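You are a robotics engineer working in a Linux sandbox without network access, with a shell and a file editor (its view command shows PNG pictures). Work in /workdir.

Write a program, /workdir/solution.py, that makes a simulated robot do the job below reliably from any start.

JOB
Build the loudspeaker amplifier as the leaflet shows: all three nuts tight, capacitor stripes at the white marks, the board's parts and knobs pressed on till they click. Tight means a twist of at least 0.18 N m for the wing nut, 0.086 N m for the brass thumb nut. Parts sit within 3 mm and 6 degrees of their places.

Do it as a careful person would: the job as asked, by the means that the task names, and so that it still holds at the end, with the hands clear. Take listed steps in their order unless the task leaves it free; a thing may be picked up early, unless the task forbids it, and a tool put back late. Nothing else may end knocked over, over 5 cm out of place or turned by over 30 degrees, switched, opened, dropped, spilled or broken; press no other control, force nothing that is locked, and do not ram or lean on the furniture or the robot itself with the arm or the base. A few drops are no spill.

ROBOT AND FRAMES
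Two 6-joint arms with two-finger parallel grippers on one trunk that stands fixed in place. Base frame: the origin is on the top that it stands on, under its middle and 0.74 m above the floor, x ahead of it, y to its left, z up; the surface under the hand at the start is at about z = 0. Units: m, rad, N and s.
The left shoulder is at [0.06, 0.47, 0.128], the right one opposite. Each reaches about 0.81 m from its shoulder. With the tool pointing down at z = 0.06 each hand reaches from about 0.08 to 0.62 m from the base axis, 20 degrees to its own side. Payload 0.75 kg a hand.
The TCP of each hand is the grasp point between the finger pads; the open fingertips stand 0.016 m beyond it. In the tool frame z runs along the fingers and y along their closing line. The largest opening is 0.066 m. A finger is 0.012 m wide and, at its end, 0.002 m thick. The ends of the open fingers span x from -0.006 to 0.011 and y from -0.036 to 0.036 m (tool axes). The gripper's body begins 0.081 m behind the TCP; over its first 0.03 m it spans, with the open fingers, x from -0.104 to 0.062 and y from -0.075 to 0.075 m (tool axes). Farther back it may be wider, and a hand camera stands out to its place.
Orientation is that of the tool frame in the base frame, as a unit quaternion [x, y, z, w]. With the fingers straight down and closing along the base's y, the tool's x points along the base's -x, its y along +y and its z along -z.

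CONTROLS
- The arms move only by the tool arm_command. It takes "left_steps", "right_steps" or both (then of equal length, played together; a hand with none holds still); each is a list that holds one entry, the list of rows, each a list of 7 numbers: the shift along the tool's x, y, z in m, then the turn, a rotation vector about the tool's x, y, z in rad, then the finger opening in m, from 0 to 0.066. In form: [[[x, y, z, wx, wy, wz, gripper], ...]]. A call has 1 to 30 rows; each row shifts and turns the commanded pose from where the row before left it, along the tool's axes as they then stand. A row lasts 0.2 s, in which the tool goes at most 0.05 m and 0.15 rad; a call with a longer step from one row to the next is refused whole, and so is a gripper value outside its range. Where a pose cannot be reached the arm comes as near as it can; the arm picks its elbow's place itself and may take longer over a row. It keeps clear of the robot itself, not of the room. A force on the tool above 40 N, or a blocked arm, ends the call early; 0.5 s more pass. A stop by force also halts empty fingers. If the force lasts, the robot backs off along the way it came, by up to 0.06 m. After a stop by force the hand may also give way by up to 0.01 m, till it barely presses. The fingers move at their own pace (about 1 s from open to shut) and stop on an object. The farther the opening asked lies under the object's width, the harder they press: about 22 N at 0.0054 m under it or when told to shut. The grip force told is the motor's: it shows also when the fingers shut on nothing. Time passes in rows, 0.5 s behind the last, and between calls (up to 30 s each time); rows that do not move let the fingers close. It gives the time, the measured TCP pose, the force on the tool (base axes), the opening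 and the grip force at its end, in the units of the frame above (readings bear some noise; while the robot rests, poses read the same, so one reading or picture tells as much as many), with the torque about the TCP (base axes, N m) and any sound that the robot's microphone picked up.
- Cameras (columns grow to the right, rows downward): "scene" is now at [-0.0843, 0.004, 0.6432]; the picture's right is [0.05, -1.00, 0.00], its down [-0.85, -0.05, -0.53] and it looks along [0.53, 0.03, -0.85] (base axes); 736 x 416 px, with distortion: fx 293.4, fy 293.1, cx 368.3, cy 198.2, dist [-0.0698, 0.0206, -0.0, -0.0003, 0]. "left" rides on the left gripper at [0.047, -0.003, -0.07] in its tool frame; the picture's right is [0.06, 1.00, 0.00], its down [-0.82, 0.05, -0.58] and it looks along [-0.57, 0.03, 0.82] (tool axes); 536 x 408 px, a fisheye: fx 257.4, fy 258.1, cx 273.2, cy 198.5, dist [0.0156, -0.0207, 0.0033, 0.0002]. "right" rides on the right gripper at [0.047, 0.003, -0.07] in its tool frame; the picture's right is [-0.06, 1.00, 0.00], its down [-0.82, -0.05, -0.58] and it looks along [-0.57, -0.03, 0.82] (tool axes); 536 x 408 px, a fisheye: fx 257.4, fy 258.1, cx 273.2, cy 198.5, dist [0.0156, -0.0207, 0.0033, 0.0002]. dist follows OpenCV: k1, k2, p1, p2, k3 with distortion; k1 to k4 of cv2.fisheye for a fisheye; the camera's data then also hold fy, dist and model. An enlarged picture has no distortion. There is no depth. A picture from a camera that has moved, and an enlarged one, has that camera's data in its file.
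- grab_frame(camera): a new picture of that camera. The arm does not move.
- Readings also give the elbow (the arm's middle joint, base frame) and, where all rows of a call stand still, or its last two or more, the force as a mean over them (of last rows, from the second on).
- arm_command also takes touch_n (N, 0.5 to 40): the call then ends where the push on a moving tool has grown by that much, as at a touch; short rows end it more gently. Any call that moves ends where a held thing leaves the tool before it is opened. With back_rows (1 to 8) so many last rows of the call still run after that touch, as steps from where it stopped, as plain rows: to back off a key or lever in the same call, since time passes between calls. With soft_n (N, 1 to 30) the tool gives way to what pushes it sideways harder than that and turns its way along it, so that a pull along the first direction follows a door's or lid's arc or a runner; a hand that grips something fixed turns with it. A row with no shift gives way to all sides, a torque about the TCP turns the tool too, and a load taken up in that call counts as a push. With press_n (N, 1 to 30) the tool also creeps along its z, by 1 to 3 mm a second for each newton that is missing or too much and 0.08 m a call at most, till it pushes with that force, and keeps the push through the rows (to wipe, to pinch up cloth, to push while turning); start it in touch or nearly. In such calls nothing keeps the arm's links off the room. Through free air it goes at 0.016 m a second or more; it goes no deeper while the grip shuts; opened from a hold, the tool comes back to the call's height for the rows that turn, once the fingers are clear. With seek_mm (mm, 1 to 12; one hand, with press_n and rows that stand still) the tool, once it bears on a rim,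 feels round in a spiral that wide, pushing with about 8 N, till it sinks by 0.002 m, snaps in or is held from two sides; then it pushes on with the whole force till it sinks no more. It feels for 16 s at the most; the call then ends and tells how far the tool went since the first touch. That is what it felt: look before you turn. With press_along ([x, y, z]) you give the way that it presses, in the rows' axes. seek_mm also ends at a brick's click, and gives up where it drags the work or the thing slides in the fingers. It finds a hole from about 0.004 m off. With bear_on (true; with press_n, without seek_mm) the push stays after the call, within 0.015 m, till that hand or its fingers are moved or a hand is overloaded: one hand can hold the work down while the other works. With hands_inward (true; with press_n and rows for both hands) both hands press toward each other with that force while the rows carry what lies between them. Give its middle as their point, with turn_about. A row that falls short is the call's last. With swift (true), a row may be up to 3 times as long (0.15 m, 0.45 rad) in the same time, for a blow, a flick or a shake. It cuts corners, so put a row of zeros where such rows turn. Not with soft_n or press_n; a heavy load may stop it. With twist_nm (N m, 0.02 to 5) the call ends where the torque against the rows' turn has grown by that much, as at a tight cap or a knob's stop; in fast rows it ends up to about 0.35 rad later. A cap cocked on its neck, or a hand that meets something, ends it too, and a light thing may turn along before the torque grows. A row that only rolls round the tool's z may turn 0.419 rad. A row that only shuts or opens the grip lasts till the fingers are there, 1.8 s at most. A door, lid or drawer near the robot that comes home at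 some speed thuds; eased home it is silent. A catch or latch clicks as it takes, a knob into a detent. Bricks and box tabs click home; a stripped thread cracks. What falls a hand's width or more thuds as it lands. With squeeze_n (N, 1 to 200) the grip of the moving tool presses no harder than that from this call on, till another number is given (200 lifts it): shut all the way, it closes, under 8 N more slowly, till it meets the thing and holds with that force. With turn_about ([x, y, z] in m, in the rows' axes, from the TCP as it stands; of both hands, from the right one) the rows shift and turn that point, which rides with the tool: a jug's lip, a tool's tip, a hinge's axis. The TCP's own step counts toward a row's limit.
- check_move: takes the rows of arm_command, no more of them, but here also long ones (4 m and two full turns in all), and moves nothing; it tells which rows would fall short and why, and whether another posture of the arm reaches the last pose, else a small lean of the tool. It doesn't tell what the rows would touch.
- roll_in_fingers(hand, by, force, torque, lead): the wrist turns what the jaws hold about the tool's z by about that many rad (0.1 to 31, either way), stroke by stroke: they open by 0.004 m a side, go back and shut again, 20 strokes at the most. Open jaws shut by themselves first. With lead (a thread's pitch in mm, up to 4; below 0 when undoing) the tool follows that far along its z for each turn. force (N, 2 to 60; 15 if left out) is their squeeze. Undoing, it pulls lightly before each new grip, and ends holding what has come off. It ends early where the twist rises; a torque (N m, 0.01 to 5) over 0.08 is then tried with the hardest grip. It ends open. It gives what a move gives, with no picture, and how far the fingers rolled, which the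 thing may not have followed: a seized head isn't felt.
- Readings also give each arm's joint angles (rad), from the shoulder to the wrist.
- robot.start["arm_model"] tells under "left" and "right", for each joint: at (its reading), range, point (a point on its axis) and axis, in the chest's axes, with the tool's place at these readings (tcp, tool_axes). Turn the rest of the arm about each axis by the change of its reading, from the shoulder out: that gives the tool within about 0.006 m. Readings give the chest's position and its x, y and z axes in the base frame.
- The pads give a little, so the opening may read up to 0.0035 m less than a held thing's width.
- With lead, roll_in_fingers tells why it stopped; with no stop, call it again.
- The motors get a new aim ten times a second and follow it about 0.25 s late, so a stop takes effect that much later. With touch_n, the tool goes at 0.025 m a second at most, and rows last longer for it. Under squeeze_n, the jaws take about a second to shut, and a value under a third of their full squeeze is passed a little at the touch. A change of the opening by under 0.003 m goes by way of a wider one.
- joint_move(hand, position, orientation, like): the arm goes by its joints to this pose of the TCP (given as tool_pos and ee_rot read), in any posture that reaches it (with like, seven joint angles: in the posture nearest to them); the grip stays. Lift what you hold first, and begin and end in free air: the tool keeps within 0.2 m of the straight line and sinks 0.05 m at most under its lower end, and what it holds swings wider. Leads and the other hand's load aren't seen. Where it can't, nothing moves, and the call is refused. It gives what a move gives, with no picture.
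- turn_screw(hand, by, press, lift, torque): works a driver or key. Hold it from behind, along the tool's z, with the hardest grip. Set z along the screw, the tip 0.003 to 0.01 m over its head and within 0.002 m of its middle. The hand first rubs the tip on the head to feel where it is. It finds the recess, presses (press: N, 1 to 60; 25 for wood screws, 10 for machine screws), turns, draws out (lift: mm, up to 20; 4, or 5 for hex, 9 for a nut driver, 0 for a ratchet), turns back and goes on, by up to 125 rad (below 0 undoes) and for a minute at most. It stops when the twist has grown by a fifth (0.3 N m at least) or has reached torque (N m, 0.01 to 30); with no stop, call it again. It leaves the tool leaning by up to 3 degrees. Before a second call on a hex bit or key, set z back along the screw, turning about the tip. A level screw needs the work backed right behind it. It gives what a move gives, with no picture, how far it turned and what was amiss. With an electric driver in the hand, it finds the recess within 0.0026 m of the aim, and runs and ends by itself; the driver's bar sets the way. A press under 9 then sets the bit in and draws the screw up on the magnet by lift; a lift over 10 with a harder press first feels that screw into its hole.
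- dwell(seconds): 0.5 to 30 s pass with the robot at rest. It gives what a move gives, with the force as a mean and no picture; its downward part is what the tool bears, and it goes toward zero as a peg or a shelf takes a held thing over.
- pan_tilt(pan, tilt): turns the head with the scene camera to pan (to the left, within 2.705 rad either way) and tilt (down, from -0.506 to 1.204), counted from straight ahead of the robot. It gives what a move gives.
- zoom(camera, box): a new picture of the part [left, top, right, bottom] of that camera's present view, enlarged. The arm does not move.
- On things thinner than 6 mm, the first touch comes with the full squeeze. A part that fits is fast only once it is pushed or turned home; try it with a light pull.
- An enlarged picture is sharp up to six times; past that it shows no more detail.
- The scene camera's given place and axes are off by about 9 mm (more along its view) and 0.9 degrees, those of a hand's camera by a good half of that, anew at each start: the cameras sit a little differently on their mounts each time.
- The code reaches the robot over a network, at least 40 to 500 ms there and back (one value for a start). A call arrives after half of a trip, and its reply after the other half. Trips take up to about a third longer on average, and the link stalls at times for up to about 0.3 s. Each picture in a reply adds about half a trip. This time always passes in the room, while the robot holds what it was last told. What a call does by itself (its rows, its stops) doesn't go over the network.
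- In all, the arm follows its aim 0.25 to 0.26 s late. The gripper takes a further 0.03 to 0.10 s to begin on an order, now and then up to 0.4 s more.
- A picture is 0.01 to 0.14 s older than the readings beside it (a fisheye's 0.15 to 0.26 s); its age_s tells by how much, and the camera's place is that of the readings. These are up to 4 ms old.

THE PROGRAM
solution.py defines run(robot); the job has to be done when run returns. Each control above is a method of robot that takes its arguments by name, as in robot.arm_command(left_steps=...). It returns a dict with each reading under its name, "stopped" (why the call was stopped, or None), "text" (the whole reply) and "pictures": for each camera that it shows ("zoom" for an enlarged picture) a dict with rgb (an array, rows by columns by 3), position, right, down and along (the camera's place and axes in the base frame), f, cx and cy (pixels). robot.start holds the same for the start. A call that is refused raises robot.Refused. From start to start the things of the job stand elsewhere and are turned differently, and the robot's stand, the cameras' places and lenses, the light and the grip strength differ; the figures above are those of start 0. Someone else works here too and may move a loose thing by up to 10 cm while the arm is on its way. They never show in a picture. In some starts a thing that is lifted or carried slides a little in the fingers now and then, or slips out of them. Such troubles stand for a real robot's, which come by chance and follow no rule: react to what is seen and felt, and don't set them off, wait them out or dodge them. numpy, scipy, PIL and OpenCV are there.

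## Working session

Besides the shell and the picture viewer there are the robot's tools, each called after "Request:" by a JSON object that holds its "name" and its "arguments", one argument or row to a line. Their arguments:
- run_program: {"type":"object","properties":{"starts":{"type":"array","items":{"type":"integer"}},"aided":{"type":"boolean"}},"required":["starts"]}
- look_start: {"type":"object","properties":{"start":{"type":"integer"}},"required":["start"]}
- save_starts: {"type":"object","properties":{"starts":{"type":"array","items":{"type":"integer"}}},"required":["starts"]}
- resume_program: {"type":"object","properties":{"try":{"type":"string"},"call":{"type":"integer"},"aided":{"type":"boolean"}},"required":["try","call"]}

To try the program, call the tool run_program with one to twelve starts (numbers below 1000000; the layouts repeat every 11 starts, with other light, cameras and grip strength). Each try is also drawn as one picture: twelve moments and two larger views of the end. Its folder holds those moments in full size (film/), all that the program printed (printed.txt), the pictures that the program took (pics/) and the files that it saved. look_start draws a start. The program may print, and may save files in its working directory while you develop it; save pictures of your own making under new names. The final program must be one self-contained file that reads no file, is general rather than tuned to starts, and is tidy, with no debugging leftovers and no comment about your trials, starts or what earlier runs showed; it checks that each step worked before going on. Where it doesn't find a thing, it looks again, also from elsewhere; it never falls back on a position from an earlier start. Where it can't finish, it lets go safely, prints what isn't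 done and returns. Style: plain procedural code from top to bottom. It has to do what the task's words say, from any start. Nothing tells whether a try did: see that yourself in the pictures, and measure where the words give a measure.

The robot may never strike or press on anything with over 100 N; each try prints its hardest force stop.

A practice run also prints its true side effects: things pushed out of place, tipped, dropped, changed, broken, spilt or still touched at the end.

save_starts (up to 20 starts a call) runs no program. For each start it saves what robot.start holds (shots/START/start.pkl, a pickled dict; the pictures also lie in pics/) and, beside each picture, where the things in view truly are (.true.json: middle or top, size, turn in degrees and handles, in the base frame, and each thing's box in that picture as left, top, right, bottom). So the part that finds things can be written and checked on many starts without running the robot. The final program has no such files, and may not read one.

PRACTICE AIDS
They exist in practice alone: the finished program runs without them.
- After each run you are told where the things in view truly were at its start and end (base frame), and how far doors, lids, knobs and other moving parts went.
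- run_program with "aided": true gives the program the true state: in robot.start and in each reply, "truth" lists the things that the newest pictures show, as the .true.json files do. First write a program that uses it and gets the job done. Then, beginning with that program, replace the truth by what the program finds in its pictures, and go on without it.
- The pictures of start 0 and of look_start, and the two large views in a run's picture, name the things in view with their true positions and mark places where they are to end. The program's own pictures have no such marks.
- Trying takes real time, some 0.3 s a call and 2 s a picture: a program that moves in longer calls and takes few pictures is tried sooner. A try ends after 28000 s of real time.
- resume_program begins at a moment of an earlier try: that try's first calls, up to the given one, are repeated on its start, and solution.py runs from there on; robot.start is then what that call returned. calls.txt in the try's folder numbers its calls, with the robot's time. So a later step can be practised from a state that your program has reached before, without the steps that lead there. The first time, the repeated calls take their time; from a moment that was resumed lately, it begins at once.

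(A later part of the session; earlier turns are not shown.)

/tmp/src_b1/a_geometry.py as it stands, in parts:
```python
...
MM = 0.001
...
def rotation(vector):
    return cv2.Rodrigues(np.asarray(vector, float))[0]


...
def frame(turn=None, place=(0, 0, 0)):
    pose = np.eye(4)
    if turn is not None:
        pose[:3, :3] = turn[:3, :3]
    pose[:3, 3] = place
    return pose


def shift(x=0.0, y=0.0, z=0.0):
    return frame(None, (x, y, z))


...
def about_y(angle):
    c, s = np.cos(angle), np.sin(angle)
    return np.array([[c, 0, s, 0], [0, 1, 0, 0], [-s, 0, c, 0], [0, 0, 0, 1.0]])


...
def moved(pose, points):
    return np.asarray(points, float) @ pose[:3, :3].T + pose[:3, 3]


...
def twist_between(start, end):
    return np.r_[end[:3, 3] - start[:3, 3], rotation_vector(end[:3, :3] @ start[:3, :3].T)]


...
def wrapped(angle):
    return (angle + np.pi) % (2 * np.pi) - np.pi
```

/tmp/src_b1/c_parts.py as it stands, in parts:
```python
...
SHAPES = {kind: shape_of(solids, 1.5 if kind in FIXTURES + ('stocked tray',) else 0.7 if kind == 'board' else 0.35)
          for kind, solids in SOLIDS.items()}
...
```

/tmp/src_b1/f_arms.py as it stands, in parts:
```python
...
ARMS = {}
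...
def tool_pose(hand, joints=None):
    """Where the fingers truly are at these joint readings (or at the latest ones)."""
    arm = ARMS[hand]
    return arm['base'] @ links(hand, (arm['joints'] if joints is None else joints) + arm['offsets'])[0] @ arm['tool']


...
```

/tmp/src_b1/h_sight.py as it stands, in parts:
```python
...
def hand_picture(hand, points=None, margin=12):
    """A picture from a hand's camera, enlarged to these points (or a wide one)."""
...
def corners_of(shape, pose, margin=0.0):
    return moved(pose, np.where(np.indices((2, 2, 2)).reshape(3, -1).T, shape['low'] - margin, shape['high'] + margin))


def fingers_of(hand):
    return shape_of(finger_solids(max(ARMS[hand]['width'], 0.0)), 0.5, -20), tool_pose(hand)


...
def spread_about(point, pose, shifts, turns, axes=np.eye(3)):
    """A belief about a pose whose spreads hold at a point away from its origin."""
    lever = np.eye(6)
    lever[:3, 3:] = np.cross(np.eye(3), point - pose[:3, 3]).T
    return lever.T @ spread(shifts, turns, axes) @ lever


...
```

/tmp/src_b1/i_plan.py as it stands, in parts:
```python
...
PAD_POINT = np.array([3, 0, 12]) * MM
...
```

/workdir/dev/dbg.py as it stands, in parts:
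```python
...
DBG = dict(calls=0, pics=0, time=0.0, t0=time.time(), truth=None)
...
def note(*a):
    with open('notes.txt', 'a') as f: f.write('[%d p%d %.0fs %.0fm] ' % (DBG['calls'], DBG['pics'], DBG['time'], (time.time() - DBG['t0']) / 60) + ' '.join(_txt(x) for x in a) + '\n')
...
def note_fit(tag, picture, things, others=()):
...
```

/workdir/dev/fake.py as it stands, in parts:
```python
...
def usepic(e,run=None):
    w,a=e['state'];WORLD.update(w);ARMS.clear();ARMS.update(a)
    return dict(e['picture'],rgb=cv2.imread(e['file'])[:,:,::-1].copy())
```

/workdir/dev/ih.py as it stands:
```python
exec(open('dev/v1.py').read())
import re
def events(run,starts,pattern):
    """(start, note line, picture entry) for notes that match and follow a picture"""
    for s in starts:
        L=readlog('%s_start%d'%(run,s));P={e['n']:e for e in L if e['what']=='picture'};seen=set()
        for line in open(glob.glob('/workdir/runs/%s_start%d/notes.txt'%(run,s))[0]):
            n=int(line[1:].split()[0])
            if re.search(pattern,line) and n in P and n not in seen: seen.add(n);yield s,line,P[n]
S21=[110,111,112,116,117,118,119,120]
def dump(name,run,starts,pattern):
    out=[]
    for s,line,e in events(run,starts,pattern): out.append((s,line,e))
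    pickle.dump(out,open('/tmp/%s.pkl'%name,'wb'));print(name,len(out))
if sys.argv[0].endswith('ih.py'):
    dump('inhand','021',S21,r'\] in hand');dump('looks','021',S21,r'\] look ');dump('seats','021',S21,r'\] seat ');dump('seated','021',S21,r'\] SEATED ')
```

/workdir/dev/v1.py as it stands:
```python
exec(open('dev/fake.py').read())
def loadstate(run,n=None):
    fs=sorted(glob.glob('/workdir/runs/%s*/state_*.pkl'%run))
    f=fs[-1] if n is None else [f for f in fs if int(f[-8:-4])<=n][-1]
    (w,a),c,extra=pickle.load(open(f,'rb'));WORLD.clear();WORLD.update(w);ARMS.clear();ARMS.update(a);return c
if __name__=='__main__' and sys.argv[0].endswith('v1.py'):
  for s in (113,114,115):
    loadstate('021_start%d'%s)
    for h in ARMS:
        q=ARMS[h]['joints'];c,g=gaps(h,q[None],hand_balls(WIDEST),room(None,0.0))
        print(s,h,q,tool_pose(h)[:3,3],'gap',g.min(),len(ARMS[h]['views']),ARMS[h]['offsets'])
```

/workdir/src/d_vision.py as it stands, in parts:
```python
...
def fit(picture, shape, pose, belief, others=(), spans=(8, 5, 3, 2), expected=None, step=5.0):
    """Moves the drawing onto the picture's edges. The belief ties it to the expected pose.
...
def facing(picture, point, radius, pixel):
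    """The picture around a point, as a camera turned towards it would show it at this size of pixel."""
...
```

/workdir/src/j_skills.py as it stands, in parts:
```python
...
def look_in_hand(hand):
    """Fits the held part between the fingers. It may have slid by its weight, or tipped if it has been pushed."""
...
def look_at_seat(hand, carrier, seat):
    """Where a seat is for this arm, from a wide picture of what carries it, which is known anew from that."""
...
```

```bash
cd /workdir && cat src/j_skills.py
```

```text
# ---------------------------------------------------------------- looking closely

def around(hand, point, but=None):
    """What may hide or back a thing near this point in a hand's picture."""
    sunk = [(shape, raised(pose, -2 * MM)) for shape, pose in fixtures()[1:] + things_in_place(but)]
    return near(sunk, point, 0.05) + [fingers_of(hand)]


def look_at(hand, thing):
    """Fits a loose thing where it is expected in a hand's picture."""
    kind, pose = thing['kind'], thing['pose']
    shape, reach = SHAPES[kind], 0.008
    picture = hand_picture(hand, corners_of(shape, pose, reach))
    middle = moved(pose, shape['centre'])
    angles = np.radians(np.arange(-90, 90, 12) if kind == 'wing nut' else (0, -6, 6))
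    poses = [nudged(pose, np.r_[0, 0, 0, 0, 0, angle]) for angle in angles]
    belief = spread_about(middle, pose, (6, 6, 1.2), (3, 3, 10))
    found = best_fit(picture, kind, poses, reach, belief, around(hand, middle, thing))
    note('look', kind, found['score'], found['share'], twist_between(pose, found['pose']) * 1000)  # DBG
    note_fit('look ' + kind, picture, [(shape, found['pose'])], around(hand, middle, thing))  # DBG
    return found


def look_in_hand(hand):
    """Fits the held part between the fingers. It may have slid by its weight, or tipped if it has been pushed."""
    held = ARMS[hand]['held']
    shape = SHAPES[held['kind']]
    picture = hand_picture(hand, corners_of(shape, tool_pose(hand) @ held['grip'], 0.005))
    picture['gain'] = 1.4 * picture['gain']
    tool, fingers = tool_pose(hand), [fingers_of(hand)]
    pose, pads = tool @ held['grip'], moved(tool, PAD_POINT)
    firm = spread_about(pads, pose, (0.6, 0.15, 0.12), (0.3, 0.3, 0.8), tool)
    best = still = fit(picture, shape, tool @ held['taken'], firm, fingers, (10, 7, 5, 3, 2))
    rough = facing(picture, moved(pose, shape['centre']), 1.5 * shape['size'] + 0.005, min(shape['size'] / 40, 0.4 * MM))
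    leans = [np.arctan2(one[2, 0], one[2, 2]) for one in (held['carried'], tool)]
    tips = np.radians(np.arange(-80, 81, 20)) if held['pushed'] else [0.0]
    for lean, tip in [(leans[0], 0.0)] * int(abs(wrapped(leans[0] - leans[1])) > 0.3) + [(leans[1], tip) for tip in tips]:
        loose = spread_about(pads, pose, (0.4 if held['pushed'] else 0.12, 0.15, 4), (0.3, 12 if held['pushed'] else 0.5, 0.8), tool @ about_y(lean))
        start = shift(*pads) @ frame(rotation(tip * tool[:3, 1])) @ shift(*-pads) @ pose
        found = fit(rough, shape, start, loose, fingers, (14, 10, 7, 5, 3), step=3)
        found = fit(picture, shape, found['pose'], loose, fingers, (6, 4, 3, 2), start)
        sunk = (pose - found['pose'])[:3, 3] @ (tool @ about_y(lean))[:3, 2]
        note('in hand', held['kind'], 'still', still['score'], twist_between(held['grip'], inv(tool) @ still['pose'])[[0, 2]] * 1000, 'loose', found['score'], twist_between(held['grip'], inv(tool) @ found['pose'])[[0, 2, 4]] * 1000, 'sunk', sunk * 1000)  # DBG
        needed = max(still['score'], 0.25) if sunk > 2 * MM else 1.3 * still['score'] + 0.06
        if found['score'] > max(needed, best['score']):
            best = found
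    note_fit('hand ' + held['kind'], picture, [(shape, best['pose'])], fingers)  # DBG
    held.update(grip=inv(tool) @ best['pose'], carried=tool, pushed=False)
    if best is not still:
        note('SLID', held['kind'])  # DBG
        held['taken'] = held['grip']


def look_at_seat(hand, carrier, seat):
    """Where a seat is for this arm, from a wide picture of what carries it, which is known anew from that."""
    shape, pose = SHAPES[carrier], pose_of(carrier)
    point = (pose @ seat)[:3, 3]
    picture = hand_picture(hand)
    others = [one for one in things_in_place() if one[0] is not shape] + [fingers_of(hand)] + held_by(hand)
    belief = spread_about(point, pose, (2.5, 2.5, 1.5), (0.6, 0.6, 0.8))
    found = fit(picture, shape, pose, belief, others, (12, 9, 7, 5, 3, 2))
    if found['edges'] < 0.5:
        belief = spread_about(point, pose, (8, 8, 1.5), (0.6, 0.6, 3))
        wider = fit(picture, shape, pose, belief, others, (36, 28, 20, 14, 9, 7, 5, 3, 2))
        found = wider if wider['edges'] > found['edges'] + 0.05 else found
    note('seat', carrier, found['score'], found['edges'], found['count'], twist_between(pose @ seat, found['pose'] @ seat) * 1000)  # DBG
    note_fit('seat ' + carrier, picture, [(shape, found['pose'])], others)  # DBG
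    if found['edges'] < 0.2:
        raise RuntimeError(f'the {carrier} is not where it was')
    follow_fixture('chassis' if carrier == 'board' else carrier, pose @ seat, found['pose'] @ seat)
    return found['pose'] @ seat


def look_at_seated(hand, thing):
    """Finds a part's seat, and how high the part stands over it (None if the part isn't there)."""
    kind = thing['kind']
    seat = look_at_seat(hand, STEPS[kind][0], thing['seat'])
    thing['pose'] = turned_like(seat, thing['pose']) if kind in NUTS else seat
    found = look_at(hand, thing)
    sight = unit(moved(found['pose'], SHAPES[kind]['centre']) - (tool_pose(hand) @ ARMS[hand]['mount'])[:3, 3])
    off = found['pose'][:3, 3] - seat[:3, 3]
    off -= sight * (off[:2] @ sight[:2]) / (sight[:2] @ sight[:2] + 0.03)
    turn = twist_between(seat, spun_like(kind, found['pose'], seat))[5]
    note('SEATED', kind, found['score'], off * 1000, np.degrees(turn), thing['fast'], tru())  # DBG
    thing['pose'] = turned_like(seat, found['pose']) if kind in NUTS else seat
    return seat, off[2] if found['score'] > 0.15 and norm(off[:2]) < 4 * MM else None


def turned_like(pose, like):
    """The pose turned about its z so as to come nearest to another."""
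    turn = pose[:3, :3].T @ like[:3, :3]
    return pose @ about_z(np.arctan2(turn[1, 0] - turn[0, 1], turn[0, 0] + turn[1, 1]))


def spun_like(kind, pose, like):
    """Of the poses that a part can't be told from, the one nearest to another."""
    if PARTS[kind][2] == 0:
        return turned_like(pose, like)
    return min((pose @ spin for spin in spins(kind)), key=lambda one: norm(twist_between(one, like)[3:]))


# ---------------------------------------------------------------- handling a part

def grips(hand, width):
    return -4.5 * MM < ARMS[hand]['width'] - width < 2 * MM


def missed(thing):
    WORLD['misses'].append((thing['kind'], thing['pose']))
    thing.update(pose=None, last=thing['pose'])
    raise RuntimeError(f'the {thing["kind"]} is not where it was')


def sits_as_planned(move):
    """Looks at the held part, and tells whether it sits in the fingers nearly as the move has it."""
    thing, planned = move['thing'], inv(move['hold'])
    if ARMS[move['hand']]['width'] < SHUT:
        raise RuntimeError(f'the {thing["kind"]} has slipped out')
    look_in_hand(move['hand'])
    thing['grip'] = spun_like(thing['kind'], thing['grip'], planned)
    change = twist_between(planned, thing['grip'])
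    return norm(change[:3]) < 5 * MM and norm(change[3:]) < 0.2


def take(move):
    """Picks a part up. Gives False if it lies or sits otherwise than the move was planned for."""
    hand, thing = move['hand'], move['thing']
    arm, kind = ARMS[hand], thing['kind']
    arm['opening'] = min(move['width'] + 2 * PLAY, WIDEST)
    travel(hand, raised(move['start'] @ move['hold'], HOVER), 2)
    thing['pose'] = move['start']
    found = look_at(hand, thing)
    if found['score'] < 0.25 / (1 + misses_at(kind, thing['pose'])):
        missed(thing)
    thing['pose'] = pose = spun_like(kind, found['pose'], move['start'])
    change = twist_between(move['start'], pose)
    if norm(change[:3]) > 6 * MM or norm(change[3:]) > 0.2:
        note('REPLAN', change * 1000)  # DBG
        return False
    arm['opening'] = min(move['width'] + PLAY, WIDEST)
    goal = (turned_like(pose, move['start']) if is_round(kind) else pose) @ move['hold']
    lower_onto(hand, goal, PAD_POINT, (0.022, 0.012, 0.005), 1.1 * MM)
    note('at grip', twist_between(goal, tool_pose(hand)) * 1000)  # DBG
    if norm(miss_of(tool_pose(hand), goal, PAD_POINT)[:3]) > 4.5 * MM:
        raise RuntimeError(f'the fingers do not get round the {kind}')
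    grip = inv(tool_pose(hand)) @ pose
    set_grip(hand, 0.0)
    note('shut', arm['width'] * 1000, move['width'] * 1000, twist_between(goal, tool_pose(hand)) * 1000)  # DBG
    if arm['width'] < SHUT:
        missed(thing)
    if not grips(hand, move['width']):
        raise RuntimeError(f'the fingers did not close on the {kind} as they should')
    middle = moved(grip, np.array(GRIPS[kind][0]) * MM)
    grip = shift(y=-middle[1]) @ grip
    thing.update(pose=None, last=pose, grip=grip, taken=grip, width=move['width'])
    arm['held'] = thing
    glide(hand, raised(goal, HOVER), 0.03, 2)
    return sits_as_planned(move)


def height_over(hand, seat):
    return (inv(seat) @ tool_pose(hand) @ ARMS[hand]['held']['grip'])[2, 3]


def bring(move, height):
    """Carries the held part to a height over its goal. Tells whether it still sits as planned."""
    travel(move['hand'], raised(move['goal'], height) @ inv(move['thing']['grip']), 2)
    return sits_as_planned(move)


def sink(hand, seat, level):
    """Lowers the held part to a level over a seat, or till it stays well behind. Gives the height that it gets to."""
    start, first = tool_pose(hand), height_over(hand, seat)
    aim = height = first
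    while aim > level and height - aim < 4 * MM:
        aim = max(level, aim - (9 * MM if aim == first else 6 * MM if first - aim < 15 * MM else 12 * MM))
        glide(hand, raised(start, aim - first), 0.01, 1, bearing=True)
        height = height_over(hand, seat)
        note('sink', height * 1000, aim * 1000)  # DBG
    return height


def withdraw(hand, opening):
    """Takes the load off the hand, opens it and lifts it clear."""
    steer(hand, [ARMS[hand]['joints']])
    set_grip(hand, opening)
    glide(hand, raised(tool_pose(hand), HOVER), 0.03, 2)


def let_go(hand):
    thing, ARMS[hand]['held'] = ARMS[hand]['held'], None
    thing['pose'] = tool_pose(hand) @ thing['grip']
    withdraw(hand, thing['width'] + 0.7 * PLAY)


def set_down(move):
    """Rests the held part on a free spot or in its slot in the tray, to be taken in another grip."""
    hand, thing, goal = move['hand'], move['thing'], move['goal']
    if not bring(move, HOVER):
        return
    if move['slot']:
        goal = look_at_seat(hand, 'small tray', inv(WORLD['small tray']) @ goal)
        if not thread_on(hand, goal, 6 * MM):
            return fumble(hand)
        sink(hand, goal, -2 * MM)
    else:
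        lower_onto(hand, raised(goal, 4 * MM) @ inv(thing['grip']), PAD_POINT, (0.012, 0.004), 3 * MM)
        sink(hand, frame(None, goal[:3, 3]), -3 * MM)
    let_go(hand)
    thing.update(pose=shift(*(thing['pose'] - move['goal'])[:2, 3]) @ move['goal'], fumbles=0)
    found = look_at(hand, thing)
    if found['score'] < 0.2:
        raise RuntimeError(f'the {thing["kind"]} does not rest as it was set down')
    thing['pose'] = found['pose']


def lay_down(hand):
    """Puts the held part on the nearest free spot in whatever way it hangs."""
    thing = ARMS[hand]['held']
    shape = SHAPES[thing['kind']]
    for spot in sorted(free_spots(shape['size'], room(thing)), key=lambda spot: norm(spot - tool_pose(hand)[:3, 3])):
        pose = about_z(np.arctan2(*(spot - SHOULDERS[hand])[1::-1])) @ about_y(np.pi)
        lowest = min(moved(pose @ thing['grip'], shape['point'])[:, 2].min(), -0.017)
        pose = shift(*spot - [*moved(pose @ thing['grip'], shape['centre'])[:2], lowest]) @ pose
        if within_limits(hand, joints_for(hand, raised(pose, HOVER))):
            travel(hand, raised(pose, HOVER))
            sink(hand, frame(None, (pose @ thing['grip'])[:3, 3]), -2 * MM)
            let_go(hand)
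            thing.update(pose=None, last=thing['pose'], fumbles=0)
            return


def entry_of(kind, seat):
    """How far over its seat a part meets its guide; the plain studs are shorter than the threaded ones."""
    plain = kind == 'spacer' and (seat[0, 3] - BOARD_MIDDLE * MM) * seat[1, 3] < 0
    return (STEPS[kind][2] - 4 * plain) * MM


def offer(hand, seat, entry):
    """Lowers the held part onto the guide that begins so high over a seat. Gives the height that it gets to."""
    thing = ARMS[hand]['held']
    foot = moved(thing['grip'], (0, 0, SHAPES[thing['kind']]['low'][2]))
    lower_onto(hand, raised(seat, entry + 2.5 * MM) @ inv(thing['grip']), foot, (0.016, 0.009, 0.004), 0.7 * MM)
    note('offered', twist_between(seat, tool_pose(hand) @ thing['grip']) * 1000)  # DBG
    snap(hand, 'offered ' + thing['kind'], corners_of(SHAPES[thing['kind']], seat, 0.012))  # DBG
    height = sink(hand, seat, entry - 5.5 * MM)
    note('sunk', (inv(seat) @ tool_pose(hand) @ thing['grip'])[:3, 3] * 1000)  # DBG
    return height


def thread_on(hand, seat, entry):
    """Gets the held part onto its bolt or stud or into its slot, feeling for it if need be. Tells whether it did."""
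    if offer(hand, seat, entry) > entry - 2.5 * MM:
        thing = ARMS[hand]['held']  # DBG
        snap(hand, 'sunk ' + thing['kind'], corners_of(SHAPES[thing['kind']], seat, 0.012))  # DBG
        press(hand, 5, 3, seek_mm=4)
        note('sought', (inv(seat) @ tool_pose(hand) @ thing['grip'])[:3, 3] * 1000)  # DBG
        snap(hand, 'sought ' + thing['kind'], corners_of(SHAPES[thing['kind']], seat, 0.012))  # DBG
    return height_over(hand, seat) < entry - 2.5 * MM


def click_on(hand, seat, entry):
    """Presses the held part on till it clicks, feeling for its holes if it stays on their rims. Tells whether it clicked."""
    WORLD['clicked'] = False
    offer(hand, seat, entry)
    for force, feel in ((6, False), (6, True), (9, False), (13, False)):
        if not WORLD['clicked'] and (not feel or height_over(hand, seat) > 2.5 * MM):
            press(hand, force, 3 if feel else 10, **{'seek_mm': 4} if feel else {})
            thing = ARMS[hand]['held']  # DBG
            note('pressed', force, feel, (inv(seat) @ tool_pose(hand) @ thing['grip'])[:3, 3] * 1000)  # DBG
            if not WORLD['clicked']: snap(hand, 'pressed ' + thing['kind'], corners_of(SHAPES[thing['kind']], seat, 0.012))  # DBG
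    return WORLD['clicked']


def fumble(hand):
    """Lifts a part that did not go on, for another try."""
    note('FUMBLE')  # DBG
    ARMS[hand]['held']['fumbles'] += 1
    steer(hand, [ARMS[hand]['joints']])
    glide(hand, raised(tool_pose(hand), 0.025), 0.03)


def put_on(move):
    """Puts the held part on its seat and lets go; a nut gets its first turn."""
    hand, thing = move['hand'], move['thing']
    kind, carrier = thing['kind'], STEPS[thing['kind']][0]
    entry, clicks = entry_of(kind, move['seat']), carrier == 'board' and kind not in NUTS
    if not bring(move, entry + 0.022):
        return
    seat = pose_of(carrier) @ move['seat'] if kind == 'board' else look_at_seat(hand, carrier, move['seat'])
    if not (click_on if clicks else thread_on)(hand, seat, entry):
        return fumble(hand)
    thing.update(seat=move['seat'], hand=hand, fast=False, done=clicks,
                 over=inv(WORLD['chassis']) @ raised(seat @ inv(thing['grip']), HOVER))
    if kind in NUTS:
        joints, point = ARMS[hand]['joints'], moved(thing['grip'], (0, 0, 0))
        place = moved(tool_pose(hand), point)
        stroke(hand, raised(tool_pose(hand), -5 * MM), point, place, joints[5], min(joints[5] + 4, 2.1))
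    elif not clicks:
        thing['fast'] = sink(hand, seat, -2 * MM) < 2.5 * MM
    let_go(hand)
    thing['pose'] = turned_like(pose_of(carrier) @ move['seat'], thing['pose']) if kind in NUTS else pose_of(carrier) @ move['seat']
    if clicks: snap(hand, 'done ' + kind, corners_of(SHAPES[kind], seat, 0.012))  # DBG


# ---------------------------------------------------------------- turning a nut

def twist(hand, reply):
    return -read_pose(reply, hand)[:3, 2] @ reply[hand + '_wrist_torque']


def rolled_to(hand, pose, point, place, angle):
    """The readings for a pose with the hand rolled to an angle, and a point of it brought over a place by the wrist."""
    joints = np.r_[joints_for(hand, pose)[:5], angle]
    return by_wrist(hand, joints, point, np.r_[(place - moved(tool_pose(hand, joints), point))[:2], 0])


def stroke(hand, pose, point, place, start, end):
    """Rolls the hand from one angle to another about a point of it, which stays over a place, or till the twist grows."""
    angles = np.linspace(start, end, min(int(abs(end - start) / 0.14) + 2, 31))[1:]
    return steer(hand, [rolled_to(hand, pose, point, place, angle) for angle in angles], twist_nm=0.1)


def stroke_start(hand, pose, length, thing):
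    """The wrist's reading from which strokes of this length have the most room."""
    angles = np.arange(-2.55, 2.81, 0.1) - ARMS[hand]['offsets'][5]
    joints = np.c_[np.tile(joints_for(hand, pose)[:5], (len(angles), 1)), angles]
    gap = gaps(hand, joints, BODY_BALLS, room(thing))[1][:, :len(BODY_BALLS)].min(1)
    starts = angles[angles + length + 0.7 < angles[-1]]
    rooms = [gap[(angles > start - 0.3) & (angles < start + length + 0.7)].min() for start in starts]
    note('stroke room', max(rooms) * 1000)  # DBG
    return starts[np.argmax(np.array(rooms) - 1e-4 * starts)]


def tighten(hand, kind):
    """Turns on in small steps while the twist is high. Tells whether the nut is tight."""
    enough, slipping = NUTS[kind][2:]
    readings = []
    while len(readings) < 50 and ARMS[hand]['joints'][5] + ARMS[hand]['offsets'][5] < 2.9 and ARMS[hand]['width'] > 0.009:
        readings.append(twist(hand, roll(hand, 0.025, 2)))
        if readings[-1] > enough - 0.04:
            readings += [twist(hand, roll(hand, 0, 1)) for _ in range(3)]
        note('tighten', readings[-1], ARMS[hand]['joints'][5] * 1000, ARMS[hand]['width'] * 1000)  # DBG
        if len(readings) > 3 and np.mean(readings[-4:]) > enough or len(readings) > 15 and np.mean(readings[-12:]) > slipping:
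            return True
        if len(readings) > 4 and np.mean(readings[-5:]) < 0.085:
            break
    return False


def screw_down(hand, thing, seat, height):
    """Comes down on a nut that is on its thread, runs it down stroke by stroke and tightens it."""
    arm, kind = ARMS[hand], thing['kind']
    pitch, length = NUTS[kind][:2]
    opening = max(GRIPS[kind][1]) * MM + 1.2 * PLAY
    lean, trim = WORLD['chassis'] @ thing['over'], np.zeros(3)
    lean = shift(*-moved(lean, PAD_POINT * UP)) @ lean
    start = stroke_start(hand, shift(*moved(seat, (0, 0, 0.007))) @ lean, length, thing)
    wings = arm['joints'][5] + heading(inv(tool_pose(hand)) @ thing['pose'])
    for count in range(20):
        begin = start + ((wings - start + 0.3) % np.pi - 0.3) * (kind == 'wing nut')
        place = moved(seat, (0, 0, max(height + 0.006, 0.0075)))
        set_grip(hand, opening)
        roll(hand, begin - arm['joints'][5], int(abs(begin - arm['joints'][5]) / 0.4) + 1)
        for _ in range(4):
            pose = shift(*place + trim * UP) @ lean
            joints = rolled_to(hand, pose, PAD_POINT, place + trim, begin)
            if count == 0:
                lower_onto(hand, tool_pose(hand, joints), PAD_POINT, (0.022, 0.012, 0.005), 1.1 * MM)
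                break
            steer(hand, np.linspace(arm['joints'], joints, 3)[[-1, -1]])
            miss = place - moved(tool_pose(hand), PAD_POINT)
            trim = np.clip(trim + 0.6 * miss, [-0.004, -0.004, -0.01], [0.004, 0.004, 0.01])
            note('regrip', miss * 1000, trim * 1000)  # DBG
            if norm(miss[:2]) < 2 * MM and abs(miss[2]) < 2.5 * MM:
                break
        if count % 3 == 0: snap(hand, 'stroke ' + kind, corners_of(SHAPES[kind], seat, 0.012))  # DBG
        set_grip(hand, 0.0)
        if arm['width'] < (min(GRIPS[kind][1]) - 3) * MM:
            raise RuntimeError(f'the fingers slip off the {kind}')
        reply = stroke(hand, pose, PAD_POINT, place + trim, begin, start + length)
        note('turn', begin, arm['joints'][5], 'w', arm['width'] * 1000, 'twist', twist(hand, reply), 'h', height * 1000, (place - moved(tool_pose(hand), PAD_POINT)) * 1000, reply['stopped'])  # DBG
        wings = arm['joints'][5]
        height -= (wings - begin) * pitch * MM / (2 * np.pi)
        thing['fast'] = bool(reply['stopped'] or twist(hand, reply) > 0.1) and tighten(hand, kind)
        if thing['fast']:
            break
    withdraw(hand, opening)
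```

```bash
cd /workdir && cat src/k_job.py dev/dbg.py dev/xp.py
```

```text
# ---------------------------------------------------------------- the job

def make_fast(thing):
    """Looks at a part that has been put on its seat, and counts it done or goes on with it."""
    hand, kind = thing['hand'], thing['kind']
    over = WORLD['chassis'] @ thing['over']
    if norm((tool_pose(hand) - over)[:3, 3]) > 0.012:
        travel(hand, over, 2)
    seat, height = look_at_seated(hand, thing)
    if height is None:
        thing.update(pose=None, last=seat, seat=None)
        raise RuntimeError(f'the {kind} has not stayed on its seat')
    if height < (4.5 if thing['fast'] else 3) * MM and (thing['fast'] or kind not in NUTS):
        thing['done'] = True
    elif kind in NUTS:
        screw_down(hand, thing, seat, min(max(height, 0), entry_of(kind, thing['seat']) - 4 * MM))
    else:
        note('NOT FAST', kind)  # DBG
        thing.update(pose=raised(seat, height), seat=None)


def advance(kind):
    """Takes the next step towards filling a seat for this kind of part."""
    checkpoint('advance ' + kind)  # DBG
    TN[:] = [kind.split()[0] if 'knob' not in kind else 'knob']  # DBG
    holder = next((hand for hand, arm in ARMS.items() if arm['held']), None)
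    begun = [thing for thing in WORLD['things'] if thing['seat'] is not None and not thing['done']]
    known = [thing for thing in loose_things(kind) if thing['pose'] is not None]
    if begun:
        return make_fast(begun[0])
    if holder:
        move = plan(ARMS[holder]['held'], holder, ARMS[holder]['held']['fumbles'] < 2)
    elif known:
        move = min((plan(thing) for thing in known), key=lambda move: move['cost'])
    else:
        return hunt(loose_things(kind)[0])
    if np.isinf(move['cost']):
        if holder:
            lay_down(holder)
        for thing in known:
            WORLD['misses'].append((kind, thing['pose']))
            thing.update(pose=None, last=thing['pose'])
        raise RuntimeError(f'no hand gets at the {kind}')
    note('MOVE', kind, move['hand'], move['cost'], 'seat' if move['seat'] is not None else 'rest', move['goal'][:3, 3], 'lean', np.degrees(np.arccos(-move['hold'][2, 2])), 'w', move['width'], holder)  # DBG
    if kind == 'board' and move['seat'] is not None and not holder:
        travel(move['hand'], raised(move['goal'] @ move['hold'], HOVER), 2)
        look_at_seat(move['hand'], 'chassis', move['seat'])
    if holder or take(move):
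        set_down(move) if move['seat'] is None else put_on(move)


def recover():
    """After a trouble: lets go of what shouldn't be held, lifts the hands clear and looks over the bench."""
    for hand, arm in ARMS.items():
        thing = arm['held']
        if thing and (arm['width'] < SHUT or thing['seat'] is not None):
            arm['held'], thing['last'] = None, tool_pose(hand)
            thing['pose'] = None if thing['seat'] is None else pose_of(STEPS[thing['kind']][0]) @ thing['seat']
        if tool_pose(hand)[2, 3] < 0.11:
            withdraw(hand, 0.0 if arm['held'] else max(arm['opening'], arm['width'] + 0.7 * PLAY))
    look_over()


def build():
    """Goes through the leaflet's steps, and gives up on one only after many troubles."""
    for kind in STEPS:
        troubles, upset = 0, False
        for _ in range(30 * PARTS[kind][0]):
            if not free_seats(kind):
                break
            try:
                if upset:
                    recover()
                upset = False
                advance(kind)
            except RuntimeError as trouble:
                note('TROUBLE', kind, trouble)  # DBG
                troubles, upset = troubles + 1, True
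                if troubles > 3 + PARTS[kind][0] and give_up(kind): break  # DBG
                if troubles > 6 + 2 * PARTS[kind][0]:
                    raise
            except Exception: troubles, upset = troubles + 1, crashed(troubles)  # DBG
            if overtime(): return  # DBG
        else:
            raise RuntimeError(f'the {kind} does not go on')


def stand_clear():
    for hand, arm in ARMS.items():
        if arm['held'] and arm['width'] > SHUT and arm['held']['seat'] is None:
            lay_down(hand)
        elif tool_pose(hand)[2, 3] < 0.11:
            withdraw(hand, max(arm['opening'], arm['width'] + 0.7 * PLAY))
        park(hand)


def run(robot):
    wake(robot)
    try:
        survey()
        for hand in ARMS:
            find_mount(hand)
            calibrate(hand)
        build()
    except RuntimeError as trouble:
        print('Stopped:', trouble)
    checkpoint('end')  # DBG
    try:
        stand_clear()
    except RuntimeError as trouble:
        print('The hands could not be parked:', trouble)
    missing = [kind for kind in STEPS if free_seats(kind)]
    print('Not done: ' + ', '.join(missing) if missing else 'The amplifier is built.')

# ---- development helpers (never part of the final file)
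import pickle, time, os, copy
np.set_printoptions(precision=2, suppress=True, linewidth=200)
DBG = dict(calls=0, pics=0, time=0.0, t0=time.time(), truth=None)
def _txt(a):
    if isinstance(a, (float, np.floating)): return '%.3g' % a
    return str(a)
def note(*a):
    with open('notes.txt', 'a') as f: f.write('[%d p%d %.0fs %.0fm] ' % (DBG['calls'], DBG['pics'], DBG['time'], (time.time() - DBG['t0']) / 60) + ' '.join(_txt(x) for x in a) + '\n')
def _dump(x):
    with open('log.pkl', 'ab') as f: pickle.dump(x, f)
def note_call(control, arguments, reply):
    DBG['calls'] += 1; DBG['time'] = reply.get('time', DBG['time']); DBG['pics'] += len(reply.get('pictures') or {})
    if 'sound' in reply['text'].lower() or 'click' in reply['text'] or 'heard' in reply['text']: note('SOUND', [l for l in reply['text'].split('\n') if not l.startswith(('left', 'right', 'chest', 'head', 'time'))])
    if reply.get('truth') is not None: DBG['truth'] = reply['truth']
    _dump(dict(what='call', n=DBG['calls'], pic=DBG['pics'], control=control, arguments=arguments,
               reply={k: v for k, v in reply.items() if k != 'pictures' and (k != 'truth' or reply.get('pictures'))},
               tools={h: tool_pose(h) for h in ARMS}))
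def _state(full=False):
    arms = {h: {k: v for k, v in a.items() if full or k not in ('lens', 'views')} for h, a in ARMS.items()}
    world = {k: v for k, v in WORLD.items() if k != 'robot' and (full or k not in ('scene lens', 'bench', 'obstacles'))}
    if full:
        for d, k in [(a, 'lens') for a in arms.values()] + [(world, 'scene lens')]:
            if k in d: d[k] = dict(d[k], rgb=np.zeros(d[k]['rgb'].shape[:2] + (0,), 'u1'))
    return world, arms
def note_picture(tag, picture):
    _dump(dict(what='picture', tag=tag, n=DBG['calls'], pic=DBG['pics'], picture={k: v for k, v in picture.items() if k != 'rgb'}, state=_state()))
def checkpoint(tag='', *extra):
    with open('state_%04d.pkl' % DBG['calls'], 'wb') as f: pickle.dump((_state(True), DBG['calls'], extra), f)
    note('CHECKPOINT', tag)
def restore(robot, path):
    (world, arms), DBG['calls'], *extra = pickle.load(open(path, 'rb'))
    WORLD.update(world, robot=robot); ARMS.update(arms); take_readings(robot.start)
    for a in ARMS.values(): a.setdefault('aim', np.eye(4)); a.setdefault('loaded', False)
    WORLD.setdefault('misses', []); WORLD.setdefault('clicked', False); WORLD.setdefault('dice', np.random.default_rng(0))
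    for t in WORLD['things']: t.setdefault('seat', None); t.setdefault('fumbles', 0); t.setdefault('last', WORLD['mat'])
    return extra[0] if extra else None
def note_fit(tag, picture, things, others=()):
    im = np.ascontiguousarray(picture['rgb'][:, :, ::-1])
    for i, (s, T) in enumerate(things):
        e = outline(picture, s, T, [t for j, t in enumerate(things) if j != i] + list(others), 6)
        if len(e['spot']) == 0: continue
        off, m = match_edges(picture, e, 2)
        for p, a, b in zip(e['spot'], off, m):
            cv2.circle(im, tuple(int(v) for v in p * 8), 7, (0, 255, 0) if abs(a) < 1 and b > 0.3 else (255, 0, 255), -1, cv2.LINE_AA, 3)
    cv2.putText(im, '%d %s' % (DBG['calls'], tag), (4, 18), 0, 0.6, (0, 255, 255), 2)
    os.makedirs('fits', exist_ok=True)
    cv2.imwrite('fits/%04d_%s.jpg' % (DBG['calls'], tag.replace(' ', '_')), im)
def note_scene(picture):
    os.makedirs('fits', exist_ok=True)
    cv2.imwrite('fits/%04d_scene.jpg' % DBG['calls'], picture['rgb'][:, :, ::-1])
    _dump(dict(what='scene', n=DBG['calls'], picture={k: v for k, v in picture.items() if k != 'rgb'}, state=_state()))
def crashed(troubles):
    import traceback
    note('CRASH', traceback.format_exc().replace('\n', ' | ')[-900:])
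    if troubles > 5: raise RuntimeError('crashes')
    return True
def overtime():
    late = time.time() - DBG['t0'] > 60 * CAP_MIN
    if late: note('OVERTIME')
    return late
def give_up(kind):
    note('GIVE UP', kind)
    for h, a in ARMS.items():
        if a['held'] and a['width'] > SHUT and a['held']['seat'] is None: lay_down(h)
    for t in WORLD['things']:
        if t['seat'] is not None and not t['done']: t['done'] = True
    if kind == 'board': raise RuntimeError('no board')
    recover()
    return True
CAP_MIN = 105

TN = ['wing']
def tru():
    return [(x['name'][:12], x['centre'], x['foot_top_z'], x['yaw'], x['tilt']) for x in DBG['truth'] or [] if any(n in x['name'] for n in TN)]
def snap(hand, tag, points=None):
    p = hand_picture(hand, points); note_fit(tag, p, [])
    note('truth', tag, tru())
def say(r, hand, tag=''):
    t = [l for l in r['text'].split('\n') if not l.startswith(('left', 'right', 'chest', 'head', 'time'))]
    T = tool_pose(hand)
    note(' ', tag, 'xyz', T[:3, 3] * 1000, 'q6 %.3f w %.1f' % (ARMS[hand]['joints'][5], ARMS[hand]['width'] * 1000), 'F', r[hand + '_ft_force'], 'Tz %.3f' % (read_pose(r, hand)[:3, 2] @ r[hand + '_wrist_torque']), r['stopped'], t)
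    return r
```

```bash
cd /workdir && cat dev/ih4.py dev/fake.py; ls -la /tmp/*.pkl; cat dev/par.sh; cat dev/s9.py dev/t2.py
```

```text
exec(open('dev/ih.py').read())
E=pickle.load(open('/tmp/inhand.pkl','rb'));last=None;part=int(sys.argv[1]);n=0;out=[]
for s,line,e in E:
    if S21.index(s)%2!=part: continue
    pic=usepic(e);h=e['tag'];held=ARMS[h]['held'];kind=held['kind']
    if kind=='spacer' and e['n']>900: continue
    key=(s,kind,tuple(held['last'][:3,3].round(5)))
    if last is None or key!=last[0]: mine=dict(held,carried=tool_pose(h),pushed=False);k=0;fum=held['fumbles']
    else: k+=1;mine['pushed']=held['fumbles']>fum;fum=held['fumbles']
    last=(key,);ARMS[h]['held']=mine;hand_picture=lambda *a:pic;NOTES.clear();pu=mine['pushed'];g0=mine['grip'];look_in_hand(h);n+=1
    N=[x for x in NOTES if x[0]=='in hand'];b=max(N,key=lambda x:x[6])
    if NOTES[-1][0]=='SLID' or b[9]>1.5 and not pu or b[3]<0.15: print(s,e['n'],kind,'k',k,'pushed'*pu,'SLID'*(NOTES[-1][0]=='SLID'),'still %.2f'%b[3],b[4].round(1),'loose %.2f'%b[6],b[7].round(1),'sunk %.1f'%b[9])
print(n)
exec(open('dev/lab.py').read())
def note_call(*a): pass
def note_picture(*a): pass
def note_fit(*a): pass
def checkpoint(*a): pass
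def ideal_arms():
    for hand in SHOULDERS:
        m=frame(np.array([[0.06*(1 if hand=='left' else -1),1,0],[-0.82,0.05*(1 if hand=='left' else -1),-0.58],[-0.57,0.03*(1 if hand=='left' else -1),0.82]]).T,(0.047,0,-0.07));u,_,v=np.linalg.svd(m[:3,:3]);m[:3,:3]=u@v
        ARMS[hand]={'mount':m,'told mount':m,'base':np.eye(4),'offsets':np.zeros(6),'tool':np.eye(4),'way':np.zeros(6),'opening':WIDEST,'width':WIDEST,'held':None,'views':[]}
        ARMS[hand]['joints']=joints_for(hand,rest_pose(hand))
def layouts(S=range(22,33)):
    for s in S:
        WORLD.clear();WORLD.update(pickle.load(open('dev/world_%d.pkl'%s,'rb')));ideal_arms();yield s
def readlog(run):
    d=sorted(glob.glob('/workdir/runs/%s*'%run))[-1];L=[]
    with open(d+'/log.pkl','rb') as f:
        while True:
            try: L.append(pickle.load(f))
            except EOFError: break
    files=sorted(f for f in glob.glob(d+'/pics/*.png') if not f.split('/')[-1].startswith('000'))
    files=sorted(files,key=lambda f:int(f.split('/')[-1].split('_')[0]));files=files[-max([e.get('pic',0) for e in L]+[1]):]
    for e in L:
        if e['what']=='picture': e['file']=files[e['pic']-1]
    return L
def usepic(e,run=None):
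    w,a=e['state'];WORLD.update(w);ARMS.clear();ARMS.update(a)
    return dict(e['picture'],rgb=cv2.imread(e['file'])[:,:,::-1].copy())
-rw-r--r-- 1 agent agent   60693 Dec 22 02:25 /tmp/R.pkl
-rw-r--r-- 1 agent agent 4315490 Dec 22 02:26 /tmp/ims_fuse.pkl
-rw-r--r-- 1 agent agent 4314590 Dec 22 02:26 /tmp/ims_spac.pkl
-rw-r--r-- 1 agent agent 4311890 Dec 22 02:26 /tmp/ims_thum.pkl
-rw-r--r-- 1 agent agent 9167609 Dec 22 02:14 /tmp/inhand.pkl
-rw-r--r-- 1 agent agent 8161965 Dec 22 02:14 /tmp/looks.pkl
-rw-r--r-- 1 agent agent 2338180 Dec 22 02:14 /tmp/seated.pkl
-rw-r--r-- 1 agent agent 6783131 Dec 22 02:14 /tmp/seats.pkl
#!/bin/sh
export OMP_NUM_THREADS=1 OPENBLAS_NUM_THREADS=1
python3 $1 22 23 24 25 26 > /tmp/a.txt 2>&1 & python3 $1 27 28 29 30 31 32 > /tmp/b.txt 2>&1; wait; cat /tmp/a.txt /tmp/b.txt | sed 's/array//g; s/np.int64//g; s/np.float[0-9]*//g'
exec(open('dev/fake.py').read())
for s,m,tr in scenes([int(a) for a in sys.argv[1:]]):
    WORLD.clear();WORLD.update(things=[],misses=[],dice=np.random.default_rng(0));ideal_arms();t0=time.time()
    ok=find_fixtures(m)
    WORLD['things'] = [dict(kind=kind, pose=None, last=WORLD['mat'], seat=None, done=False, fumbles=0) for kind in PARTS for _ in range(PARTS[kind][0])]
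    NOTES.clear();find_things(m)
    print(s,ok,'%.0fs'%(time.time()-t0),[t['kind'] for t in WORLD['things'] if t['pose'] is None],' '.join('%s%s'%(n[1][:5],[x for x in sorted(n[2],reverse=True) if x>0.25]) for n in NOTES if n[0]=='find').replace('0.','.').replace(', ',','),flush=True)
    pickle.dump(dict(WORLD),open('dev/world_%d.pkl'%s,'wb'))
exec(open('dev/fake.py').read())
def tilt(T): return int(round(np.degrees(np.arcsin(T[2,0]))))
for s in layouts([int(a) for a in sys.argv[1:]] or range(22,33)):
    o=[];t0=time.time();hops=0
    for kind in STEPS:
        while free_seats(kind):
            todo=[t for t in WORLD['things'] if t['kind']==kind and not t['done']]
            moves=[plan(t) for t in todo];i=int(np.argmin([m['cost'] for m in moves]));t=todo[i];m=moves[i];txt='%s(%.1f)'%(kind[:6],m['cost'])
            for k in range(5):
                if np.isinf(m['cost']): txt+=' FAIL %s'%(NOTES[-1][2:],);m=dict(seat=free_seats(kind)[0]);t['pose']=pose_of(STEPS[kind][0])@m['seat'];break
                hops+=1;txt+=' %s%d>%d'%(m['hand'][0].upper(),tilt(m['start']@m['hold']),tilt(m['goal']@m['hold']));t['pose']=m['goal']
                if m['seat'] is not None: break
                txt+='@%d,%d%s'%(*(m['goal'][:2,3]*100),'' if m['goal'][2,2]>0.5 else 'ly');m=plan(t)
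            t['done']=True;t['seat']=m['seat'] if m.get('seat') is not None else free_seats(kind)[0];o+=[txt] if moves[i]['cost']>0.6 else []
    print(s,'%.0fs %d hops |'%(time.time()-t0,hops),' | '.join(o),flush=True)
```

```bash
cd /workdir && python3 - <<'E'
import re
s=open('src/j_skills.py').read()
a=s.index('def look_in_hand(hand):');b=s.index('def look_at_seat(')
new='''def look_in_hand(hand):
    """Fits the held part between the fingers. It may have slid by its weight, or tipped if it has been pushed."""
    held = ARMS[hand]['held']
    shape, pushed = SHAPES[held['kind']], held['pushed']
    picture = hand_picture(hand, corners_of(shape, tool_pose(hand) @ held['grip'], 0.005))
    picture['gain'] = 1.4 * picture['gain']
    tool, fingers = tool_pose(hand), [fingers_of(hand)]
    pose, pads = tool @ held['grip'], moved(tool, PAD_POINT)
    rough = facing(picture, moved(pose, shape['centre']), 1.5 * shape['size'] + 0.005, min(shape['size'] / 40, 0.4 * MM))
    trials = [(None, 0.0, spread_about(pads, pose, (0.6, 0.15, 0.12), (0.3, 0.3, 0.8), tool))]
    leans = [np.arctan2(one[2, 0], one[2, 2]) for one in (tool, held['carried'])]
    for lean in leans[:1 + int(abs(wrapped(leans[0] - leans[1])) > 0.3)]:
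        axes = tool @ about_y(lean)
        trials.append((axes[:3, 2], 0.0, spread_about(pads, pose, (0.12, 0.15, 4), (0.3, 0.5, 0.8), axes)))
    for tip in np.radians(np.arange(-80, 81, 20)) if pushed else []:
        trials.append((None, tip, spread_about(pads, pose, (0.4, 0.15, 2), (0.3, 12, 0.8), tool)))
    best, best_merit = pose, 0.1
    for index, (up, tip, belief) in enumerate(trials):
        start = shift(*pads) @ frame(rotation(tip * tool[:3, 1])) @ shift(*-pads) @ pose
        found = fit(rough, shape, start, belief, fingers, (14, 10, 7, 5, 3), step=3)
        found = fit(picture, shape, found['pose'], belief, fingers, (6, 4, 3, 2), start)
        change = (found['pose'] - pose)[:3, 3]
        note('in hand', held['kind'], index, found['score'], twist_between(held['grip'], inv(tool) @ found['pose'])[[0, 2, 4]] * 1000, 0 if up is None else -change @ up * 1000)  # DBG
        merit = found['score']
        if merit > best_merit:
            best, best_merit = found['pose'], merit
        if index == 0: first = found['pose'] if found['score'] > 0.15 else pose
    note_fit('hand ' + held['kind'], picture, [(shape, best)], fingers)  # DBG
    held.update(grip=inv(tool) @ first, carried=tool, pushed=False)


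'''
open('src/j_skills.py','w').write(s[:a]+new+s[b:])
E
cat > dev/ih5.py <<'E'
exec(open('dev/ih.py').read())
E=pickle.load(open('/tmp/inhand.pkl','rb'));last=None;part=int(sys.argv[1]);out=[]
for s,line,e in E:
    if S21.index(s)%2!=part: continue
    pic=usepic(e);h=e['tag'];held=ARMS[h]['held'];kind=held['kind']
    if kind=='spacer' and e['n']>900: continue
    key=(s,kind,tuple(held['last'][:3,3].round(5)))
    if last is None or key!=last[0]: mine=dict(held,carried=tool_pose(h),pushed=False,grip=held['taken']);k=0;fum=held['fumbles']
    else: k+=1;mine['pushed']=held['fumbles']>fum;fum=held['fumbles']
    last=(key,);ARMS[h]['held']=mine;hand_picture=lambda *a:pic;NOTES.clear();pu=mine['pushed'];look_in_hand(h)
    out.append(dict(s=s,n=e['n'],kind=kind,k=k,pushed=pu,N=[x[2:] for x in NOTES if x[0]=='in hand'],tilt=np.degrees(np.arcsin(tool_pose(h)[2,0]))))
pickle.dump(out,open('/tmp/ih5_%d.pkl'%part,'wb'))
E
export OMP_NUM_THREADS=1 OPENBLAS_NUM_THREADS=1; (python3 dev/ih5.py 0 & python3 dev/ih5.py 1; wait) 2>&1 | tail -5
python3 - <<'E'
import pickle,numpy as np
O=sum([pickle.load(open('/tmp/ih5_%d.pkl'%p,'rb')) for p in (0,1)],[])
print(len(O))
for kk,name in ((lambda o:o['k']==0,'first'),(lambda o:o['k']>0 and not o['pushed'],'later')):
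    print(name)
    for kind in sorted({o['kind'] for o in O}):
        S=[o for o in O if kk(o) and o['kind']==kind]
        if not S: continue
        A=np.array([(o['N'][0][1],o['N'][0][2][0],o['N'][0][2][1],o['N'][1][1],o['N'][1][3]) for o in S])
        print(' %-11s n%3d still %.2f (min %.2f) dx med %.2f sd %.2f max %.1f | dz med %.2f sd %.2f | loose-still %.2f sd %.2f'%(kind,len(S),np.median(A[:,0]),A[:,0].min(),np.median(A[:,1]),1.48*np.median(abs(A[:,1]-np.median(A[:,1]))),abs(A[:,1]).max(),np.median(A[:,2]),1.48*np.median(abs(A[:,2]-np.median(A[:,2]))),np.median(A[:,3]-A[:,0]),np.std(A[:,3]-A[:,0])))
E
```

```text
450
first
 black knob  n  8 still 0.47 (min 0.43) dx med -0.66 sd 0.77 max 1.7 | dz med -0.01 sd 0.06 | loose-still 0.01 sd 0.04
 board       n  7 still 0.48 (min 0.44) dx med -0.38 sd 0.45 max 0.8 | dz med -0.29 sd 0.09 | loose-still 0.00 sd 0.01
 capacitor   n 20 still 0.51 (min 0.32) dx med -0.08 sd 0.54 max 1.5 | dz med -0.13 sd 0.05 | loose-still 0.00 sd 0.05
 card        n  7 still 0.53 (min 0.27) dx med -0.59 sd 0.72 max 1.5 | dz med -0.08 sd 0.09 | loose-still -0.01 sd 0.07
 disc        n  8 still 0.51 (min 0.38) dx med -0.04 sd 0.38 max 1.2 | dz med -0.12 sd 0.18 | loose-still 0.01 sd 0.05
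 fuse        n 43 still 0.41 (min 0.14) dx med -0.31 sd 0.99 max 3.2 | dz med -0.03 sd 0.06 | loose-still 0.00 sd 0.07
 pad         n  8 still 0.77 (min 0.31) dx med 0.04 sd 0.35 max 0.4 | dz med -0.23 sd 0.05 | loose-still 0.10 sd 0.17
 red knob    n  4 still 0.41 (min 0.23) dx med -0.34 sd 1.07 max 1.8 | dz med -0.01 sd 0.14 | loose-still 0.02 sd 0.06
 sink        n 10 still 0.54 (min 0.30) dx med -0.01 sd 0.32 max 0.8 | dz med -0.07 sd 0.17 | loose-still -0.00 sd 0.03
 spacer      n 48 still 0.34 (min 0.04) dx med 0.04 sd 0.67 max 2.3 | dz med -0.01 sd 0.08 | loose-still 0.00 sd 0.05
 thumb nut   n 17 still 0.39 (min 0.24) dx med -0.43 sd 0.36 max 1.7 | dz med -0.06 sd 0.05 | loose-still 0.01 sd 0.05
 transformer n  8 still 0.58 (min 0.33) dx med -0.04 sd 0.18 max 0.6 | dz med -0.07 sd 0.24 | loose-still 0.01 sd 0.02
 wing nut    n 13 still 0.30 (min 0.17) dx med -0.22 sd 0.83 max 2.5 | dz med -0.00 sd 0.02 | loose-still 0.01 sd 0.04
later
 black knob  n  8 still 0.44 (min 0.34) dx med 0.01 sd 0.04 max 0.1 | dz med 0.01 sd 0.05 | loose-still 0.01 sd 0.03
 board       n  7 still 0.52 (min 0.35) dx med -0.02 sd 0.11 max 0.9 | dz med -0.15 sd 0.06 | loose-still 0.00 sd 0.06
 capacitor   n 20 still 0.51 (min 0.21) dx med 0.06 sd 0.05 max 1.1 | dz med -0.07 sd 0.06 | loose-still 0.00 sd 0.07
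 card        n  7 still 0.45 (min 0.26) dx med 0.07 sd 0.09 max 0.3 | dz med -0.06 sd 0.06 | loose-still 0.00 sd 0.02
 disc        n  8 still 0.45 (min 0.19) dx med 0.23 sd 0.12 max 0.5 | dz med -0.05 sd 0.14 | loose-still 0.01 sd 0.02
 fuse        n 47 still 0.39 (min 0.13) dx med 0.02 sd 0.07 max 2.5 | dz med 0.00 sd 0.06 | loose-still 0.01 sd 0.03
 pad         n  8 still 0.77 (min 0.31) dx med 0.05 sd 0.03 max 0.1 | dz med -0.10 sd 0.07 | loose-still 0.05 sd 0.17
 red knob    n  4 still 0.33 (min 0.25) dx med -0.01 sd 0.01 max 0.1 | dz med 0.00 sd 0.05 | loose-still 0.00 sd 0.01
 sink        n 10 still 0.50 (min 0.30) dx med -0.01 sd 0.09 max 0.3 | dz med -0.04 sd 0.13 | loose-still 0.01 sd 0.03
 spacer      n 50 still 0.27 (min 0.03) dx med 0.01 sd 0.06 max 2.9 | dz med 0.01 sd 0.04 | loose-still 0.00 sd 0.07
 thumb nut   n 17 still 0.31 (min 0.23) dx med -0.12 sd 0.05 max 0.2 | dz med -0.03 sd 0.01 | loose-still 0.00 sd 0.01
 transformer n  9 still 0.51 (min 0.04) dx med 0.06 sd 0.15 max 4.8 | dz med -0.03 sd 0.13 | loose-still 0.01 sd 0.10
 wing nut    n 13 still 0.28 (min 0.05) dx med 0.05 sd 0.05 max 1.9 | dz med 0.00 sd 0.01 | loose-still -0.00 sd 0.01
```

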